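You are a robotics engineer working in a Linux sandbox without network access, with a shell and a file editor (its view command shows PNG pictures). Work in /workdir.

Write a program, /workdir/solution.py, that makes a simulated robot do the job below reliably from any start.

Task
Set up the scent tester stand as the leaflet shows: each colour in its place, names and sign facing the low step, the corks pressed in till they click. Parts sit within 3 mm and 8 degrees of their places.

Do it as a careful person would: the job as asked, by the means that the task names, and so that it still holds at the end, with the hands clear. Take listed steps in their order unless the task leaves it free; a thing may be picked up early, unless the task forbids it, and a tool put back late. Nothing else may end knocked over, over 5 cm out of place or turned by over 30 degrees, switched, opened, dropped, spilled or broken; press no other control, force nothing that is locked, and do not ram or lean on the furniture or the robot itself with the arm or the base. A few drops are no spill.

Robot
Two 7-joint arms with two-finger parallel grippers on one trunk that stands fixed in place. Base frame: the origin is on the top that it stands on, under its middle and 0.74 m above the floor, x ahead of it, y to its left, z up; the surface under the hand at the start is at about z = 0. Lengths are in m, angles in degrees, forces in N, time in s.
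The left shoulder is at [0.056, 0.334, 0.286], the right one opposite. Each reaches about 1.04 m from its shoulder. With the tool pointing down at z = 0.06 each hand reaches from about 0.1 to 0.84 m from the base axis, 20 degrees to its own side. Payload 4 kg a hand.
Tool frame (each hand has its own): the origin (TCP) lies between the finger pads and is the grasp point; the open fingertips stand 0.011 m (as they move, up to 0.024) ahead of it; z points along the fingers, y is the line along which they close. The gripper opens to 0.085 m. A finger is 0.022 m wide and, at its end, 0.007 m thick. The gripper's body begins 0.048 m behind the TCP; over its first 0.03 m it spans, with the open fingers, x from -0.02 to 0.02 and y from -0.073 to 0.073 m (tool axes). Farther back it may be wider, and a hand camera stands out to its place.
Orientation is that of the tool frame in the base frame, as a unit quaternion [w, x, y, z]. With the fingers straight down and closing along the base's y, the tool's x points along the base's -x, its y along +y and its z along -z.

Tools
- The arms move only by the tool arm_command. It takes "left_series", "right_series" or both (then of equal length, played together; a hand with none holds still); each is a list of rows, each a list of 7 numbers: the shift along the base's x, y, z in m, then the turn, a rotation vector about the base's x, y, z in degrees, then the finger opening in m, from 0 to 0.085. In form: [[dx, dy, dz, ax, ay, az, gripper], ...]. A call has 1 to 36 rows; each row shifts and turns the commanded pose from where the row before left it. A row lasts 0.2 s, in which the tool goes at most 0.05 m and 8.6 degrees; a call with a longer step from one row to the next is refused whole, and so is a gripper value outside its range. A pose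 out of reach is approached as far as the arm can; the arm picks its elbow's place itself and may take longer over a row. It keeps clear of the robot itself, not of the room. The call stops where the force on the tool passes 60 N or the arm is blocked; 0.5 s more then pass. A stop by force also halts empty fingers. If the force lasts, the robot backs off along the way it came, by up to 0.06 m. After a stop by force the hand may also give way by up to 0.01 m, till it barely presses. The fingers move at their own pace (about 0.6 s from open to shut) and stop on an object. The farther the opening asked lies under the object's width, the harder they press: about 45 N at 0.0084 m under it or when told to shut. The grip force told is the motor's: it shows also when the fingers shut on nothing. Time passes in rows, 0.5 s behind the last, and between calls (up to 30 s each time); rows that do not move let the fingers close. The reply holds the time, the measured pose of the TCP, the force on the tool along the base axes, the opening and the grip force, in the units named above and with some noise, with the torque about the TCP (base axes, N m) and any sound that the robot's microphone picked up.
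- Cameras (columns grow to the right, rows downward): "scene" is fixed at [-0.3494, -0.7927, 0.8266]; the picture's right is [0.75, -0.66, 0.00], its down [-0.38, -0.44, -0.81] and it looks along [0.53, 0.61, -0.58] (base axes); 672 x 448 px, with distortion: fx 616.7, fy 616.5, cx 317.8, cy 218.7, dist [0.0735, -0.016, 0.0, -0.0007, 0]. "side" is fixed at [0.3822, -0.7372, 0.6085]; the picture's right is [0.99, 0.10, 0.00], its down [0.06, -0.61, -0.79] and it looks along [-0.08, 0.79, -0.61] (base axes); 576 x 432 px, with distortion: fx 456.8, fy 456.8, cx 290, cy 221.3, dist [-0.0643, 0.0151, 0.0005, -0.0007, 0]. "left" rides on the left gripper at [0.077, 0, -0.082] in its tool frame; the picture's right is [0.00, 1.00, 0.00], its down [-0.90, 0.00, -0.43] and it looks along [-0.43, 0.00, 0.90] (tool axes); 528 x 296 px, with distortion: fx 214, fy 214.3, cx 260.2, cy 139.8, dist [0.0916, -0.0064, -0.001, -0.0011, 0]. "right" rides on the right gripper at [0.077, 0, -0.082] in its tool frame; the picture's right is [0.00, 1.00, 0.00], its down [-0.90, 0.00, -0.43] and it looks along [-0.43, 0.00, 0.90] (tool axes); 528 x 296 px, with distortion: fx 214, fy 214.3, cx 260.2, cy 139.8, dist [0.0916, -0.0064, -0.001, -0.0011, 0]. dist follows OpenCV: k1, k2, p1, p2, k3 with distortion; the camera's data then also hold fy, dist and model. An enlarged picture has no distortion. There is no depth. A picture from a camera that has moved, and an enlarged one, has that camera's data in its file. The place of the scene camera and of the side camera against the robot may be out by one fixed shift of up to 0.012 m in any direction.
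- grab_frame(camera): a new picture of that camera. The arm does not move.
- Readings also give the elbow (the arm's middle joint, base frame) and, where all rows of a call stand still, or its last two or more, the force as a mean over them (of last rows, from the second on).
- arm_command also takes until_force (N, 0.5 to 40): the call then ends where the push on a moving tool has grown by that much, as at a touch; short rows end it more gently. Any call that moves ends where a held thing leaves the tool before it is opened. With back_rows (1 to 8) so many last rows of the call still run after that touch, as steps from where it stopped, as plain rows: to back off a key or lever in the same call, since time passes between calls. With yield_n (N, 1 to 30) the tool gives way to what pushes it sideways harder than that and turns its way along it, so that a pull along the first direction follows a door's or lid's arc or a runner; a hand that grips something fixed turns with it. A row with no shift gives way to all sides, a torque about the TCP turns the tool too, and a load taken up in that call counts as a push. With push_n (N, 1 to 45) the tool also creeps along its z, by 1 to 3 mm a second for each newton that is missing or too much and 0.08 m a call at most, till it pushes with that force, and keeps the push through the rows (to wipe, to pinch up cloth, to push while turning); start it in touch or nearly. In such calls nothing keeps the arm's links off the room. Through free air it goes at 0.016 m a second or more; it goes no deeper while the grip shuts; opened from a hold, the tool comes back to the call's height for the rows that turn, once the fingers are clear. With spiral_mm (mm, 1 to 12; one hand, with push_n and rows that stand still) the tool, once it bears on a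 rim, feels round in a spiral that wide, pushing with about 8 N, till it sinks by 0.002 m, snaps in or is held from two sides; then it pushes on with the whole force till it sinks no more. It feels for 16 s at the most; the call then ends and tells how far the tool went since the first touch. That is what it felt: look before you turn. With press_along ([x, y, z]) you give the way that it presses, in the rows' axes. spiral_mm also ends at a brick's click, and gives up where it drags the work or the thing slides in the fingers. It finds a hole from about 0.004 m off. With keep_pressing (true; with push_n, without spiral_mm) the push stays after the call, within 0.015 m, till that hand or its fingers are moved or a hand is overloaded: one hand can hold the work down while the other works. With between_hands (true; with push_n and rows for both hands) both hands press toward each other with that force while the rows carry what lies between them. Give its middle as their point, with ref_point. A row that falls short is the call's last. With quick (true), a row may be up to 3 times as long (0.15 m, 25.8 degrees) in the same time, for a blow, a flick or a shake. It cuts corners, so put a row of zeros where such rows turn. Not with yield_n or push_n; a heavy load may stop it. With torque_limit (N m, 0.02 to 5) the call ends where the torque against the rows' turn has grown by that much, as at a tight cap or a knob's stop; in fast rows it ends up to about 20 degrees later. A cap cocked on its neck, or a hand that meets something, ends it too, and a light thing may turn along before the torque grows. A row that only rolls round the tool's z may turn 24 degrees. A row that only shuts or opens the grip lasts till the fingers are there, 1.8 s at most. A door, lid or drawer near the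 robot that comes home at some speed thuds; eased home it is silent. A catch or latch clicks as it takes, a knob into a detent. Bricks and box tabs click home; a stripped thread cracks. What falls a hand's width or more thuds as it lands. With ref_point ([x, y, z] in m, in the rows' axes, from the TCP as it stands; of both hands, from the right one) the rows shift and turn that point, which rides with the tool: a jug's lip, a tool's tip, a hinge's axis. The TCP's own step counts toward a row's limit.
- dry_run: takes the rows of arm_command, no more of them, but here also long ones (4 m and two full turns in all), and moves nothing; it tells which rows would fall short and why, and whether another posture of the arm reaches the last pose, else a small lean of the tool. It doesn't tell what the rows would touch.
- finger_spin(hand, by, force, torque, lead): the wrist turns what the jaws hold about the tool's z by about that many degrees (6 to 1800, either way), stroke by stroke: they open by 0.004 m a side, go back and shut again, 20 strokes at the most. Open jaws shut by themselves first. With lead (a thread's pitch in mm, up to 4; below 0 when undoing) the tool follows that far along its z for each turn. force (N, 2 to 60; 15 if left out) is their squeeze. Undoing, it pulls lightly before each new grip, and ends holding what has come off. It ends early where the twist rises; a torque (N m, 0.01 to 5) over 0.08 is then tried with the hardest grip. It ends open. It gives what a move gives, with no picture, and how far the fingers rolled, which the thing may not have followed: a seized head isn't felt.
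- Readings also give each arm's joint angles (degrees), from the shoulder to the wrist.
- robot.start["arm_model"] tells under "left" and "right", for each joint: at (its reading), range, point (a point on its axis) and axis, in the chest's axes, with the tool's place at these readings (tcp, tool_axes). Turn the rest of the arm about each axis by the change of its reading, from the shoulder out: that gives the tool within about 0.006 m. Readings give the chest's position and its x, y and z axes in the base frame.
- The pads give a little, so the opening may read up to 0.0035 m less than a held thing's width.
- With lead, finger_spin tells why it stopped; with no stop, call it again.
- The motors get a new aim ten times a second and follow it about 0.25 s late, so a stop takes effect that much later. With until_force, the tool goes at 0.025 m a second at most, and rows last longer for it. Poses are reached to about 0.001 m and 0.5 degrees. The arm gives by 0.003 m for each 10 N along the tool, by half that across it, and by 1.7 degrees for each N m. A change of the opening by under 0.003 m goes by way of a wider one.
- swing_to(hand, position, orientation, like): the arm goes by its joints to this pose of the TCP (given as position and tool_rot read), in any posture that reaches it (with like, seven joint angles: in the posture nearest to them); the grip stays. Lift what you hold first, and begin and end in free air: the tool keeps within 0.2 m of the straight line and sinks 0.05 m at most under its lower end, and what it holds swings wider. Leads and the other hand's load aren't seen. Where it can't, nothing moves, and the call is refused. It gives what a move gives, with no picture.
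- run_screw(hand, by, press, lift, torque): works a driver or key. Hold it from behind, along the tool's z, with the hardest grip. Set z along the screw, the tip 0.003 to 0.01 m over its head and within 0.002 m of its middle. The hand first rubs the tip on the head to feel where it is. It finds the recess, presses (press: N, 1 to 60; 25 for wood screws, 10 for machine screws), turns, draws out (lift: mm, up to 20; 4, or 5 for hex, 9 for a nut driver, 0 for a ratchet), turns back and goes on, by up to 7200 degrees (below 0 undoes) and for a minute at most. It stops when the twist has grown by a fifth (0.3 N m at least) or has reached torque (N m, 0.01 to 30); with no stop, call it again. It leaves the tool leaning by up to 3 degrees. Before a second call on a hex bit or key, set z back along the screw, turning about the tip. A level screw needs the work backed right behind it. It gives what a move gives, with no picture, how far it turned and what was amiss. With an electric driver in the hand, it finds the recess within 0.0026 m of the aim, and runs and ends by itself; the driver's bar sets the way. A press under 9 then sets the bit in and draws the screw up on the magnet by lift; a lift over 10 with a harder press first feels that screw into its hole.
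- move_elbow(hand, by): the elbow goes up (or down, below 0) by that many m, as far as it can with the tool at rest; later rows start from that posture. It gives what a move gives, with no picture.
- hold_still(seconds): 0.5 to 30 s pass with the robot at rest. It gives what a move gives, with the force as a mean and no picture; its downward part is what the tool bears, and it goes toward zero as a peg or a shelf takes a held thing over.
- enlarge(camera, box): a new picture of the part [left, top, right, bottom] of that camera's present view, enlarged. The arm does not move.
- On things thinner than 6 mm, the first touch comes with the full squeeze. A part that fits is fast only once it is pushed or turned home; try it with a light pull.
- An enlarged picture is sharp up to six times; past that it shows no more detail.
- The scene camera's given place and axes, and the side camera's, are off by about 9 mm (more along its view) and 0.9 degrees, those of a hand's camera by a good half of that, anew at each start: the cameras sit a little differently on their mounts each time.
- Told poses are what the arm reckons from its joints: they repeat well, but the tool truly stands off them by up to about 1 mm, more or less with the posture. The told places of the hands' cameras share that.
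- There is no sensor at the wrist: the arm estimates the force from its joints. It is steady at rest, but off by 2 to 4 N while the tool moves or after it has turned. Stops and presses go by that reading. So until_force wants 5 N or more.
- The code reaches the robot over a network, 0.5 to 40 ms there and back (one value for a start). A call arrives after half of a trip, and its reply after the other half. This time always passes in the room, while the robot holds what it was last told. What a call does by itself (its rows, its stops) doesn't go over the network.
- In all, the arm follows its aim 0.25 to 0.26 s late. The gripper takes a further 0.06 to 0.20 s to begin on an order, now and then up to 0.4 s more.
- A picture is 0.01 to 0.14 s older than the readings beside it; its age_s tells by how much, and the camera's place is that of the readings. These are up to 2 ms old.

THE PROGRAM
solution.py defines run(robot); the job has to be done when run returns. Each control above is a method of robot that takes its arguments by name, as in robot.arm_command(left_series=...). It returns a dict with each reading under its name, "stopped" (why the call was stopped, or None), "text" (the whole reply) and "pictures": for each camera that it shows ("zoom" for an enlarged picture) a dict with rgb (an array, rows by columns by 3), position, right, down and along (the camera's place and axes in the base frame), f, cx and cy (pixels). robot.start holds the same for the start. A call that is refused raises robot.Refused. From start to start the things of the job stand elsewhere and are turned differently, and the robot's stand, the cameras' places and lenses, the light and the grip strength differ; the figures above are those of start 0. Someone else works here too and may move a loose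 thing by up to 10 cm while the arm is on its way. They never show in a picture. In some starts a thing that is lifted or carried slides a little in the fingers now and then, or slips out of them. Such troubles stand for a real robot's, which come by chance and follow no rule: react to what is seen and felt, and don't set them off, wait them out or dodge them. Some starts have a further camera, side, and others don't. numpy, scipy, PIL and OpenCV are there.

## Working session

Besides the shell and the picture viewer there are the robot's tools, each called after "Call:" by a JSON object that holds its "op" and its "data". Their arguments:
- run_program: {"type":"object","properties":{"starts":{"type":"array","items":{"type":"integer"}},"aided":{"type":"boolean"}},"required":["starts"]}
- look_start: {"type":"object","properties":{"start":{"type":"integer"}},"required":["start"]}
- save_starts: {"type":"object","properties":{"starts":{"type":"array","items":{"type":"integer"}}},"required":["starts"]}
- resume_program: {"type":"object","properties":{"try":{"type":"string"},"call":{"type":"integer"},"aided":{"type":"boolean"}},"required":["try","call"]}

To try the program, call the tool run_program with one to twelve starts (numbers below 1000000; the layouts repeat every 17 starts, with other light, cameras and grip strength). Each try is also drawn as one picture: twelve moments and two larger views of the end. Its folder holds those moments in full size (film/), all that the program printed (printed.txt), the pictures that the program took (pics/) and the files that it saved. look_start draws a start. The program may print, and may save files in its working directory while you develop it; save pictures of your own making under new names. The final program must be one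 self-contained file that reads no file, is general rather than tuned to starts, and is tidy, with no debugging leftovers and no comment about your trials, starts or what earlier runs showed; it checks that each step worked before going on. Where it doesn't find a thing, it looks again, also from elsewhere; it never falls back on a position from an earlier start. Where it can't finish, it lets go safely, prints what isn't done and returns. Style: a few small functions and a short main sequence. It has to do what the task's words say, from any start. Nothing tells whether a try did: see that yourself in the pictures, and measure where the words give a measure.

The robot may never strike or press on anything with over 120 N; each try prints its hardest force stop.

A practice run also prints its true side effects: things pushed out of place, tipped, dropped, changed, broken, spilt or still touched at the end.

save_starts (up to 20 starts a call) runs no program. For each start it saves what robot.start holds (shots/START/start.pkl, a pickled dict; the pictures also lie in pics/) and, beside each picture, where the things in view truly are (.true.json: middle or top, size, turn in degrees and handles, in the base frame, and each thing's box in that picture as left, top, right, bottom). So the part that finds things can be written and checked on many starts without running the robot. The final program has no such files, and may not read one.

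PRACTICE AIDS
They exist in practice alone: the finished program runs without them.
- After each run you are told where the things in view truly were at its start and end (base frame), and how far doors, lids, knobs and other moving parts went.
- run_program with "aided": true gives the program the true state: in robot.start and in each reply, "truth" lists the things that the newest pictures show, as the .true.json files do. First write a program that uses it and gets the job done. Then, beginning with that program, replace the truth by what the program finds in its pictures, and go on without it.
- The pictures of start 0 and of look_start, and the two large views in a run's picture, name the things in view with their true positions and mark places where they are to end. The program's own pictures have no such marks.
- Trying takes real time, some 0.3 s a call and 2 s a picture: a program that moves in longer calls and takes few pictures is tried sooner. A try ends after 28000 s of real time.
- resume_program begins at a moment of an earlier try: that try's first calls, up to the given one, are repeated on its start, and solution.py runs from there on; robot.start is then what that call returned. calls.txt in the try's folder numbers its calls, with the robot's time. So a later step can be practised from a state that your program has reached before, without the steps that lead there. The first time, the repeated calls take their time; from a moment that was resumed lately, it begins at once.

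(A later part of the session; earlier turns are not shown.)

```bash
cd /workdir && wc -l src/*.py && cat build.sh final.py && cat src/a_head.py src/b_vision.py
```

```text
  258 src/a_head.py
  269 src/b_vision.py
  187 src/c_arm.py
  272 src/d_bench.py
  256 src/e_find.py
  223 src/f_job.py
 1465 total
#!/bin/sh
# ./build.sh [hook file]: development build
cd /workdir; cat src/[a-z]_*.py > solution.py
if [ -n "$1" ]; then sed "/^#HOOK/r $1" dev/tail.py >> solution.py; else cat dev/tail.py >> solution.py; fi
python3 -m py_compile solution.py
# builds the clean program from src
import glob,re
text=''.join(open(f).read() for f in sorted(glob.glob('/workdir/src/[a-z]_*.py')))
out=[l for l in text.splitlines(True) if not re.search(r'\bnote\(',l)]
open('/workdir/solution.py','w').write(''.join(out))
print(len(out),'lines; longest',max(map(len,out)))
"""Sets up the scent tester stand as its leaflet shows. Lengths are in m, angles in degrees.

A pose is a 4 x 4 matrix. A part's own frame lies in its middle, with z up; that of the block
and of the rack lies on the table. The writing on a plate, and the block's low step, face -y.
"""
import contextlib
import functools
import itertools
import re
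from collections import namedtuple
from dataclasses import dataclass

import cv2
import numpy as np
from numpy.linalg import inv, norm
from scipy import fft, ndimage
from scipy.optimize import least_squares, linear_sum_assignment
from scipy.spatial.transform import Rotation

# ---------------------------------------------------------------- geometry

UP = np.array([0.0, 0.0, 1.0])
Shape = namedtuple('Shape', 'length width height round')
Solid = namedtuple('Solid', 'pose shape')


def shift(x=0.0, y=0.0, z=0.0):
    pose = np.eye(4)
    pose[:3, 3] = x, y, z
    return pose


def turn(x=0.0, y=0.0, z=0.0):
    pose = np.eye(4)
    pose[:3, :3] = cv2.Rodrigues(np.radians([x, y, z], dtype=float))[0]
    return pose


def nudge(steps):
    """Changes of pose, each given as three shifts in mm and a rotation vector."""
    steps = np.asarray(steps, float)
    poses = np.zeros(steps.shape[:-1] + (4, 4))
    poses[..., :3, :3] = Rotation.from_rotvec(steps[..., 3:], degrees=True).as_matrix()
    poses[..., :3, 3], poses[..., 3, 3] = steps[..., :3] / 1000, 1
    return poses


def raised(pose, dz):
    return shift(z=dz) @ pose


def apply(pose, points):
    return np.asarray(points) @ pose[:3, :3].T + pose[:3, 3]


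def wrap(angle):
    return (angle + 180) % 360 - 180


def heading(vector):
    return np.degrees(np.arctan2(vector[1], vector[0]))


def angle(a, b):
    return np.degrees(np.arccos(np.clip(a[:3] @ b[:3], -1, 1)))


def gap(a, b):
    return norm(a[:3, 3] - b[:3, 3])


def corners(xs, ys, zs):
    return np.array(list(itertools.product(xs, ys, zs)), float)


def standing(base, length, width, height, is_round=False):
    return Solid(base @ shift(z=height / 2), Shape(length, width, height, is_round))


def hull(solid):
    """Points that span a box or a cylinder."""
    half = np.array(solid.shape[:3]) / 2
    if solid.shape.round:
        return apply(solid.pose, np.vstack([ring(1.035 * half[0], z, count=12)[:, 0] for z in (-half[2], half[2])]))
    return apply(solid.pose, corners(*zip(-half, half)))


def distances(points, solids, most=0.03):
    """Each point's distance to the nearest of the solids, up to `most`; below 0 inside one."""
    least, middle = np.full(len(points), most), points.mean(axis=0)
    span = norm(points - middle, axis=1).max()
    for pose, shape in solids:
        if norm(pose[:3, 3] - middle) < span + most + norm(shape[:3]) / 2:
            out = np.abs((points - pose[:3, 3]) @ pose[:3, :3]).T
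            if shape.round:
                out[0], out[1] = np.hypot(out[0], out[1]), 0
            out -= np.array(shape[:3])[:, None] / 2
            least = np.minimum(least, norm(np.maximum(out, 0), axis=0) + np.minimum(out.max(axis=0), 0))
    return least


# ---------------------------------------------------------------- edge models


def edges(points, along, faces=(UP, UP), rim=0, smooth=0, inward=-0.15):
    """An edge model. For each point it holds the place, the edge's direction, the normals of the two faces
    that meet there, a step into the part's colour, and whether it lies on a hole's rim or a smooth wall."""
    return np.stack(np.broadcast_arrays(points, along, *faces, points * inward, (rim, smooth, 0.0)), axis=1)


def ring(radius, z, x=0.0, y=0.0, count=32, slopes=(90, 90), **options):
    a = (np.arange(count) + 0.5) * 2 * np.pi / count
    out = np.column_stack([np.cos(a), np.sin(a), 0 * a])
    faces = [np.cos(slope) * out + np.sin(slope) * UP for slope in np.radians(slopes)]
    return edges(radius * out + (x, y, z), np.cross(UP, out), faces, **options)


def line(a, b, spacing=0.01, **options):
    way = np.subtract(b, a)
    shares = np.linspace(0, 1, max(3, round(norm(way) / spacing) + 1))[1:-1, None]
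    return edges(a + shares * way, way / norm(way), **options)


def rectangle(width, depth, z, x=0.0, y=0.0, spacing=0.005, rim=0):
    ends = [(x + i * width / 2, y + j * depth / 2, z) for i, j in ((1, -1), (1, 1), (-1, 1), (-1, -1))]
    return np.vstack([line(ends[k - 1], ends[k], spacing, rim=rim) for k in range(4)])


def placed(pose, model):
    moved = model.copy()
    moved[:, :5] = (model[:, :5].reshape(-1, 3) @ pose[:3, :3].T).reshape(-1, 5, 3)
    moved[:, 0] += pose[:3, 3]
    return moved


def visible(model, eyes):
    """Which edge points show from each eye, given in the model's frame."""
    one, other = (eyes @ model[:, k].T > np.sum(model[:, 0] * model[:, k], axis=1) for k in (2, 3))
    return np.where(model[:, 5, 1] > 0, one ^ other, one | other)


def part_edges(kind, spacing):
    half = np.array(SHAPES[kind][:3]) / 2
    if not SHAPES[kind].round:
        return np.vstack([line((a + b - along) * half, (a + b + along) * half, spacing / (1 + 1.5 * along[1]), faces=(a, b))
                          for along, u, v in (np.roll(np.eye(3), k, axis=0) for k in range(3))
                          for a, b in itertools.product((u, -u), (v, -v))])
    count = round(2 * np.pi * half[0] / spacing)
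    (radius, top, _), (_, bottom, _) = RINGS[kind][:2]
    wall = line((radius, 0, bottom), (radius, 0, top), spacing, smooth=1,
                faces=[turn(z=side * 180 / count)[:3, 0] for side in (1, -1)])
    return np.vstack([ring(r, z, count=count, slopes=slopes, inward=-0.15 if r > 0.75 * radius else (0.2, 0.2, -0.03))
                      for r, z, slopes in RINGS[kind]]
                     + [placed(turn(z=360 * k / count), wall) for k in range(count)])


# ---------------------------------------------------------------- the kit

SHAPES = {'plaque': Shape(0.044, 0.005, 0.034, False), 'sign': Shape(0.150, 0.005, 0.090, False),
          'jar': Shape(0.038, 0.038, 0.038, True), 'cork': Shape(0.032, 0.032, 0.019, True),
          'shaker': Shape(0.044, 0.044, 0.048, True)}
# A round part's edges, the wall's two ends first: radius, height and the slopes of the faces' normals.
RINGS = {'jar': [(0.019, 0.0188, (90, 0)), (0.0188, -0.0178, (-90, 0)), (0.0133, 0.019, (90, 90))],
         'cork': [(0.016, 0.0085, (45, 0)), (0.016, -0.0025, (-90, 0)), (0.015, 0.0095, (90, 90)),
                  (0.0125, -0.0095, (-90, -35))],
         'shaker': [(0.022, 0.0202, (90, 0)), (0.022, -0.0234, (-90, 0)), (0.019, 0.024, (90, 90))]}
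FINE = {kind: part_edges(kind, 0.002) for kind in SHAPES}
COARSE = {kind: part_edges(kind, 0.012 if kind == 'sign' else 0.006) for kind in SHAPES}
# The ranges of each colour's hue, vividness and brightness, with the table's colour as white.
COLOURS = {'red': [((-12, 13), (0.35, 1), (0, 2))], 'tan': [((23, 40), (0.3, 0.57), (0, 2))],
           'yellow': [((39, 64), (0.53, 1), (0, 2)), ((52, 74), (0.27, 1), (1, 2))],
           'green': [((82, 145), (0.25, 1), (0, 2))], 'blue': [((205, 250), (0.22, 1), (0, 2))],
           'purple': [((265, 338), (0.25, 1), (0, 2))], 'black': [((0, 360), (0, 0.26), (0, 0.45))],
           'white': [((0, 360), (0, 0.2), (0.7, 2))]}
HIGH, LOW, HOLE, PLUG = 0.046, 0.022, 0.010, 0.007
# The leaflet's plan, in the block's frame: x, the jar's y, the plaque's y and the step's height.
PLAN = {'red': (-0.093, 0.043, 0.003, HIGH), 'blue': (-0.031, 0.043, 0.003, HIGH),
        'green': (0.031, 0.043, 0.003, HIGH), 'yellow': (0.093, 0.043, 0.003, HIGH),
        'black': (-0.078, -0.041, -0.081, LOW), 'purple': (0.078, -0.041, -0.081, LOW)}
SIGN_Y, SHAKER_Y = 0.081, -0.047


def resting(kind, x, y, z):
    return shift(x, y, z + SHAPES[kind].height / 2)


# Each part's seat on the block, in the order of the leaflet's steps.
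SEATS = {**{('plaque', colour): resting('plaque', x, y, z - HOLE) for colour, (x, _, y, z) in PLAN.items()},
         **{('jar', colour): resting('jar', x, y, z - HOLE) for colour, (x, y, _, z) in PLAN.items()},
         **{('cork', colour): resting('cork', x, y, z - HOLE + SHAPES['jar'].height - PLUG)
            for colour, (x, y, _, z) in PLAN.items()},
         ('sign', None): resting('sign', 0, SIGN_Y, HIGH - HOLE),
         ('shaker', None): resting('shaker', 0, SHAKER_Y, LOW - HOLE)}
RACK_SLOTS = [resting('plaque', x, y, 0.006) for y in (-0.055, 0.0) for x in (0.06, 0.0, -0.06)]
RACK_SIGN = resting('sign', 0, 0.055, 0.006)

BLOCK_SOLIDS = [standing(shift(), 0.256, 0.188, LOW), standing(shift(y=0.042), 0.256, 0.104, HIGH)]
RACK_SOLIDS = [standing(shift(), 0.188, 0.143, 0.018)]
# The leaflet, the next kit's leaflet, the wall behind them and the wall on the left.
LEAFLET_SOLIDS = [standing(shift(x) @ turn(x=-30) @ shift(y=0.085), 0.42, 0.17, 0.3) for x in (0, 0.76)] + [
    standing(shift(y=0.285), 2, 0.2, 1), standing(shift(-0.69), 0.2, 2, 1)]

BLOCK_EDGES = np.vstack(
    [ring(0.0196, z, x, y, 24, rim=1) for x, y, _, z in PLAN.values()]
    + [rectangle(0.0452, 0.0059, z, x, y, rim=1) for x, _, y, z in PLAN.values()]
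    + [ring(0.0226, LOW, 0, SHAKER_Y, 24, rim=1), rectangle(0.1512, 0.0059, HIGH, 0, SIGN_Y, 0.008, rim=1),
       rectangle(0.256, 0.104, HIGH, 0, 0.042, 0.01), line((-0.128, -0.094, LOW), (0.128, -0.094, LOW))]
    + [line((x, -0.094, LOW), (x, -0.01, LOW)) for x in (-0.128, 0.128)])
RACK_EDGES = np.vstack(
    [rectangle(0.188, 0.143, 0.018), rectangle(0.1512, 0.0059, 0.018, 0, 0.055, 0.008, rim=1)]
    + [rectangle(0.0452, 0.0059, 0.018, *slot[:2, 3], rim=1) for slot in RACK_SLOTS])
FULL_RACK_EDGES = np.vstack(
    [rectangle(0.188, 0.143, 0.018, spacing=0.01), placed(RACK_SIGN, rectangle(0.15, 0.005, 0.045, spacing=0.01))]
    + [placed(slot, rectangle(0.044, 0.005, 0.017, spacing=0.008)) for slot in RACK_SLOTS])
LEAFLET_LINES = placed(shift(z=0.002) @ turn(x=-30), np.vstack([line((a, 0, z), (b, 0, z)) for a, b, z in (
    (-0.21, 0.21, 0), (0.057, 0.196, 0.0125), (0.057, 0.196, 0.114), (-0.2, 0.2, 0.138))]))
LEAFLET_EDGES = np.vstack([LEAFLET_LINES] + [line((x, 0, 0.002), (x, 0.15, 0.262)) for x in (-0.21, 0.21)])


@dataclass(eq=False)
class Part:
    """A part of the kit. A lost one's pose tells only where to look first; an unread one's print
    has not been seen since it fell. `failed` holds the plans that did not work on it."""
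    kind: str
    colour: str
    pose: np.ndarray
    lost: bool = False
    unread: bool = False
    done: bool = False
    failed: tuple = ()

    @property
    def shape(self):
        return SHAPES[self.kind]

    @property
    def solid(self):
        return Solid(self.pose, self.shape)


@dataclass(eq=False)
class Fixture:
    """The block, the rack or the leaflet, with its edges and its solids in its own frame."""
    edges: np.ndarray
    own_solids: list
    pose: np.ndarray = None
    lost: bool = False

    @property
    def solids(self):
        return [] if self.pose is None else [Solid(self.pose @ pose, shape) for pose, shape in self.own_solids]

    def bears(self, pose):
        return distances(np.array([[*pose[:2, 3], 0.01]]), self.solids)[0] < 0


class Trouble(Exception):
    """A step did not work."""

# ---------------------------------------------------------------- pictures

CAMERA = shift(0.077, 0, -0.082) @ turn(y=-25.5) @ turn(z=90)
CELL = 0.002
GRID = np.stack(np.meshgrid(np.arange(-0.16, 0.80, CELL), np.arange(-0.672, 0.672, CELL), indexing='ij'), axis=-1)
RANDOM = np.random.default_rng(0)
Sighting = namedtuple('Sighting', 'score pose share mean')


def on_plane(z):
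    return np.dstack([GRID, np.full(GRID.shape[:2], z)])


def edge_field(across, along, scale):
    """Edge normals as doubled angles in complex form, of nearly unit length at a clear edge."""
    doubled = np.square((across + 1j * along) * scale).sum(axis=2)
    return (doubled / (np.abs(doubled) + 1)).astype(np.complex64)


def likeness(rgb, colour):
    """How like the named colour each pixel is: 1 within its ranges, and less the farther outside."""
    hue, saturation, value = np.moveaxis(cv2.cvtColor(rgb.astype(np.float32), cv2.COLOR_RGB2HSV), -1, 0)
    ranges = np.array(COLOURS[colour], np.float32)
    off = np.dstack([hue, saturation * value / (value + 0.25), value])[:, :, None] - ranges.mean(axis=2)
    off[..., 0] = wrap(off[..., 0])
    outside = np.maximum(np.abs(off) - np.ptp(ranges, axis=2) / 2, 0) / (6, 0.06, 0.12)
    return 1 / (1 + np.square(outside).sum(axis=3).min(axis=2))


class View:
    """A picture from a hand's camera. `mount` is how the camera sits against its drawing."""

    def __init__(self, picture, tool, mount, white=None):
        self.data, self.tool, self.rgb = picture, tool, picture['rgb'].astype(np.float32)
        self.depth, self.maps = np.full(self.rgb.shape[:2], 9, np.float32), {}
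        self.remount(mount)
        self.white = self.table_colour() if white is None else white

    def remount(self, mount):
        self.pose = self.tool @ CAMERA @ nudge(mount)
        return self

    def local(self, points):
        return (points - self.pose[:3, 3]) @ self.pose[:3, :3]

    def pixels(self, local):
        x, y = np.moveaxis(local[..., :2] / np.maximum(local[..., 2:], 1e-3), -1, 0)
        if 'dist' in self.data:
            k1, k2, p1, p2, k3 = self.data['dist']
            r = np.minimum(x * x + y * y, 3)
            g = 1 + r * (k1 + r * (k2 + r * k3))
            x, y = x * g + 2 * p1 * x * y + p2 * (r + 2 * x * x), y * g + p1 * (r + 2 * y * y) + 2 * p2 * x * y
        u, v = self.data['f'] * x + self.data['cx'], self.data.get('fy', self.data['f']) * y + self.data['cy']
        return np.clip(np.stack([u, v], axis=-1), -1e4, 1e4)

    def project(self, points):
        return self.pixels(self.local(points))

    def sample(self, pixels):
        return cv2.remap(self.rgb, pixels.astype(np.float32), None, cv2.INTER_CUBIC, borderMode=cv2.BORDER_REPLICATE)

    def cells(self, local):
        """Where points in the camera's frame lie in the picture's arrays, and whether they are in sight."""
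        u, v = np.moveaxis(np.rint(self.pixels(local)).astype(int), -1, 0)
        cells = v.clip(2, len(self.depth) - 3), u.clip(2, self.depth.shape[1] - 3)
        return cells, (cells[0] == v) & (cells[1] == u) & (local[..., 2] < self.depth[cells])

    def shows(self, points):
        return self.cells(self.local(points))[1]

    def hide(self, solids, depth=None):
        """Marks what lies behind these convex solids, each a set of points, as out of sight."""
        for points in map(self.local, solids):
            if points[:, 2].min() > 0:
                mask = np.zeros(self.depth.shape, np.uint8)
                cv2.fillConvexPoly(mask, cv2.convexHull(self.pixels(points).round().astype(np.int32)), 1)
                mask = cv2.dilate(mask, np.ones((3, 3))) > 0
                self.depth[mask] = np.minimum(self.depth[mask], points[:, 2].mean() if depth is None else depth)
        return self

    def table_colour(self):
        return np.median(self.sample(self.project(on_plane(0)[80:350:4, 60:-60:4]))[
            self.shows(on_plane(0)[80:350:4, 60:-60:4])], axis=0)

    def edge_map(self, blur):
        if blur not in self.maps:
            image = cv2.GaussianBlur(self.rgb, (0, 0), blur)
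            self.maps[blur] = edge_field(cv2.Scharr(image, -1, 1, 0), cv2.Scharr(image, -1, 0, 1), np.hypot(blur, 1) / 120)
        return self.maps[blur]

    def colour_map(self, colour):
        if colour not in self.maps:
            self.maps[colour] = likeness(cv2.GaussianBlur(self.rgb, (0, 0), 0.8) / self.white, colour)
        return self.maps[colour]


# ---------------------------------------------------------------- matching models to pictures


def match(view, model, poses, blur, colour=None):
    """For each pose, how much the picture, blurred by that length, speaks for the model being there."""
    poses = (inv(view.pose) @ poses).astype(np.float32)
    turns, middles = poses[:, :3, :3], poses[:, :3, 3]
    which, rows = np.nonzero(visible(model, -np.einsum('nji,nj->ni', turns, middles)))
    out, along, inward = (np.einsum('nij,nj->ni', turns[which], model[:, k].astype(np.float32)[rows]) for k in (0, 1, 4))
    points = middles[which] + out
    cells, seen = view.cells(points)
    normals = np.cross(points, along)
    normals = np.square(normals[:, 0] + 1j * normals[:, 1])
    sigma = np.clip(round(2 * blur * view.data['f'] / np.median(norm(middles, axis=1))) / 2, 0.5, 12)
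    scores = (view.edge_map(sigma)[cells] * normals.conj()).real / (np.abs(normals) + 1e-12)
    if colour:
        inside = view.colour_map(colour)[view.cells(points + inward)[0]]
        scores = (scores + 0.2) * (0.3 + 0.7 * inside) - 0.2
    return np.bincount(which, seen * (scores - 0.15), len(poses))


def ranked(views, model, poses, blur, colour=None):
    """The poses and their scores, the best first."""
    scores = np.concatenate([sum(match(view, model, some, blur, colour) for view in views)
                             for some in np.array_split(poses, 1 + len(poses) // 3000)])
    order = np.argsort(-scores)
    return poses[order], scores[order]


def search(views, model, poses, spread, colour=None, blur=0.0008, count=1200):
    """Tries poses ever more closely round the best ones; returns the best of all. The spread, in
    mm and degrees along and about the model's axes, is 0 for what is known."""
    for k in range(4):
        steps = RANDOM.uniform(-1, 1, (count, 6)) * spread / 2.2 ** k
        poses = np.vstack([poses, poses[RANDOM.integers(len(poses), size=count)] @ nudge(steps)])
        poses = ranked(views, model, poses, blur / 1.4 ** k, colour)[0][:count // 30]
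    return poses[0]


def find_edges(view, model, reach):
    """For each edge point: the strongest edge within reach (pixels), its normal and a weight."""
    pixels = view.project(model[:, 0])
    along = view.project(model[:, 0] + 1e-4 * model[:, 1]) - pixels
    along /= norm(along, axis=1, keepdims=True) + 1e-12
    normal = along[:, ::-1] * (-1, 1)
    steps = np.arange(-reach - 1.5, reach + 1.6, 0.5)
    probes = pixels[:, None] + steps[:, None] * normal[:, None]
    profile = sum(view.sample(probes + k * along[:, None]) for k in (-1, 0, 1)) / 3
    slope = (profile[:, 4:] - profile[:, :-4] + profile[:, 3:-1] - profile[:, 1:-3]) / 3
    strength = norm(slope, axis=2) * (model[:, 5, :1] * slope.sum(axis=2) >= 0)
    before, at, after, steps = strength[:, :-2], strength[:, 1:-1], strength[:, 2:], steps[3:-3]
    peaks = at * (at >= before) * (at >= after) * (1 - 0.5 * (steps / reach) ** 2)
    k = np.arange(len(model)), peaks.argmax(axis=1)
    offset = steps[k[1]] + 0.25 * (before - after)[k] / np.minimum((before - 2 * at + after)[k], -1e-6)
    seen = view.shows(model[:, 0])
    found = seen & (peaks[k] > 4)
    return pixels + (found * offset)[:, None] * normal, normal, found * np.sqrt(np.minimum(at[k] / 25, 1)), seen


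def fit(scene, spread, reaches):
    """Adjusts numbers (from 0, each expected within its spread) till scene(numbers), a list of
    (view, model), lies on the pictured edges. Returns them and the share of edges that do."""
    x = np.zeros(len(spread))
    for reach in reaches:
        targets = [find_edges(view, model, reach) for view, model in scene(x * spread)]
        weight, seen = (np.concatenate([t[k] for t in targets]) for k in (2, 3))

        def misses(x):
            return np.concatenate([((view.project(model[:, 0]) - t[0]) * t[1]).sum(axis=1)
                                   for (view, model), t in zip(scene(x * spread), targets)])

        x = least_squares(lambda x: np.append(weight * misses(x), 0.3 * x), x,
                          loss='cauchy', f_scale=max(reach / 5, 0.3), max_nfev=8).x
    return x * spread, np.sum((weight > 0) & (np.abs(misses(x)) < 1)) / max(seen.sum(), 30)


def fit_pose(views, model, pose, spread, reaches=(4, 2, 2)):
    """Settles a pose that is nearly right; returns it and the share of edges that agree."""
    free = np.flatnonzero(spread)
    models = [model[visible(model, (inv(pose) @ view.pose)[:3, 3])] for view in views]

    def moved(x):
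        return pose @ nudge(x @ np.eye(6)[free])

    x, share = fit(lambda x: [(view, placed(moved(x), own)) for view, own in zip(views, models)],
                   np.take(spread, free), reaches)
    return moved(x), share


def fit_part(views, part, pose, spread, frame=None, sunk_in=()):
    """Finds a part near a pose; returns a Sighting. The spread holds in the frame, or in the base's axes."""
    frame = shift(*pose[:3, 3]) if frame is None else frame
    own, model = inv(frame) @ pose, FINE[part.kind]
    model = placed(own, model[distances(apply(pose, model[:, 0]), sunk_in) > -0.001])
    frame = search(views, model, frame[None], spread, part.colour)
    frame, share = fit_pose(views, model, frame, np.minimum(spread, 0.5))
    score = ranked(views, model, frame[None], 0.0004, part.colour)[1][0]
    count = sum(view.shows(apply(frame, model[visible(model, (inv(frame) @ view.pose)[:3, 3]), 0])).sum() for view in views)
    return Sighting(score, frame @ own, share, score / max(count, 30))


def fit_fixture(views, fixture, parts, pose):
    """Finds the block or the rack near a pose, by its edges and those of the parts on it. Returns
    its pose and the share of edges that agree."""
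    own = [Part(part.kind, part.colour, inv(fixture.pose) @ part.pose) for part in parts]
    model = np.vstack([fixture.edges[distances(fixture.edges[:, 0], [part.solid for part in own]) > 0.003]]
                      + [placed(part.pose, COARSE[part.kind]) for part in own])
    model = model[distances(model[:, 0], fixture.own_solids + [part.solid for part in own]) > -0.0008]
    return fit_pose(views, model, search(views, model, pose[None], (6, 6, 0, 0, 0, 1.5), count=500), (1, 1, 0, 0, 0, 1))


# ---------------------------------------------------------------- searching the table


class Mosaic:
    """Views laid over each other on level planes, the nearest camera counting most."""

    def __init__(self, views):
        self.views, self.planes = views, {}

    def plane(self, z):
        """The edges and the colours at height z."""
        if z not in self.planes:
            points, field, colours, total = on_plane(z), 0, 0, 1e-6
            for view in self.views:
                image = view.sample(view.project(points))
                weight = view.shows(points) / np.square(points - view.pose[:3, 3]).sum(axis=2) ** 2
                field = field + weight * edge_field(cv2.Scharr(image, -1, 0, 1), cv2.Scharr(image, -1, 1, 0), 1 / 175)
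                colours = colours + weight[..., None] * image / view.white
                total = total + weight
            self.planes[z] = (field / total).astype(np.complex64), (colours / total[..., None]).astype(np.float32)
        return self.planes[z]

    def likeness(self, model, colour):
        """How like the named colour the points of a level model are."""
        cells = ((model[:, 0, :2] - GRID[0, 0]) / CELL).round().astype(int).clip(0, np.array(GRID.shape[:2]) - 1)
        return likeness(self.plane(round(model[0, 0, 2], 3))[1][tuple(cells.T)][None], colour).mean()

    def matches(self, model, yaws):
        """Yields, for each yaw, how well the model's level edges match at each cell."""
        heights = model[:, 0, 2].round(3)
        spectra = {z: fft.fft2(self.plane(z)[0]) for z in np.unique(heights)}
        for yaw in yaws:
            turned, total = placed(turn(z=yaw), model), 0
            for z, spectrum in spectra.items():
                rows, kernel = turned[heights == z], np.zeros_like(spectrum)
                np.add.at(kernel, tuple((rows[:, 0, :2] / CELL).round().astype(int).T),
                          -(rows[:, 1, 0] + 1j * rows[:, 1, 1]) ** 2)
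                total = total + spectrum * fft.fft2(kernel).conj()
            yield fft.ifft2(total).real / len(model)

    def search(self, model, yaws=range(0, 360, 3)):
        """The pose on the table at which the model matches best."""
        _, cell, yaw = max((scores.max(), scores.argmax(), yaw) for yaw, scores in zip(yaws, self.matches(model, yaws)))
        return shift(*GRID.reshape(-1, 2)[cell]) @ turn(z=yaw)

    def dots(self):
        """How well the ring of twelve holes in the shaker's top matches at each cell."""
        x, y = np.mgrid[-8:9, -8:9] * CELL
        band = np.exp(-((np.hypot(x, y) - 0.014) / 0.0015) ** 2)
        band, wave = band / band.sum(), 12 * np.arctan2(y, x)
        grey = self.plane(SHAPES['shaker'].height)[1].mean(axis=2)
        fine = grey - cv2.GaussianBlur(grey, (0, 0), 2)
        power = sum(cv2.filter2D(fine, -1, band * part(wave)) ** 2 for part in (np.cos, np.sin))
        return np.sqrt(2 * power / (cv2.filter2D(fine ** 2, -1, band) + 1e-4))

    def tops(self, kind):
        """Where the top of a round part of this kind may be, as (score, x, y), the clearest first."""
        model = np.vstack([ring(radius, SHAPES[kind].height) for radius, z, _ in RINGS[kind] if z > 0])
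        scores = next(self.matches(model, [0])) + (self.dots() if kind == 'shaker' else 0)
        cells = np.argwhere((scores == ndimage.maximum_filter(scores, 15)) & (scores > 0.6))
        return sorted(((scores[i, j], *GRID[i, j]) for i, j in cells), reverse=True)
```

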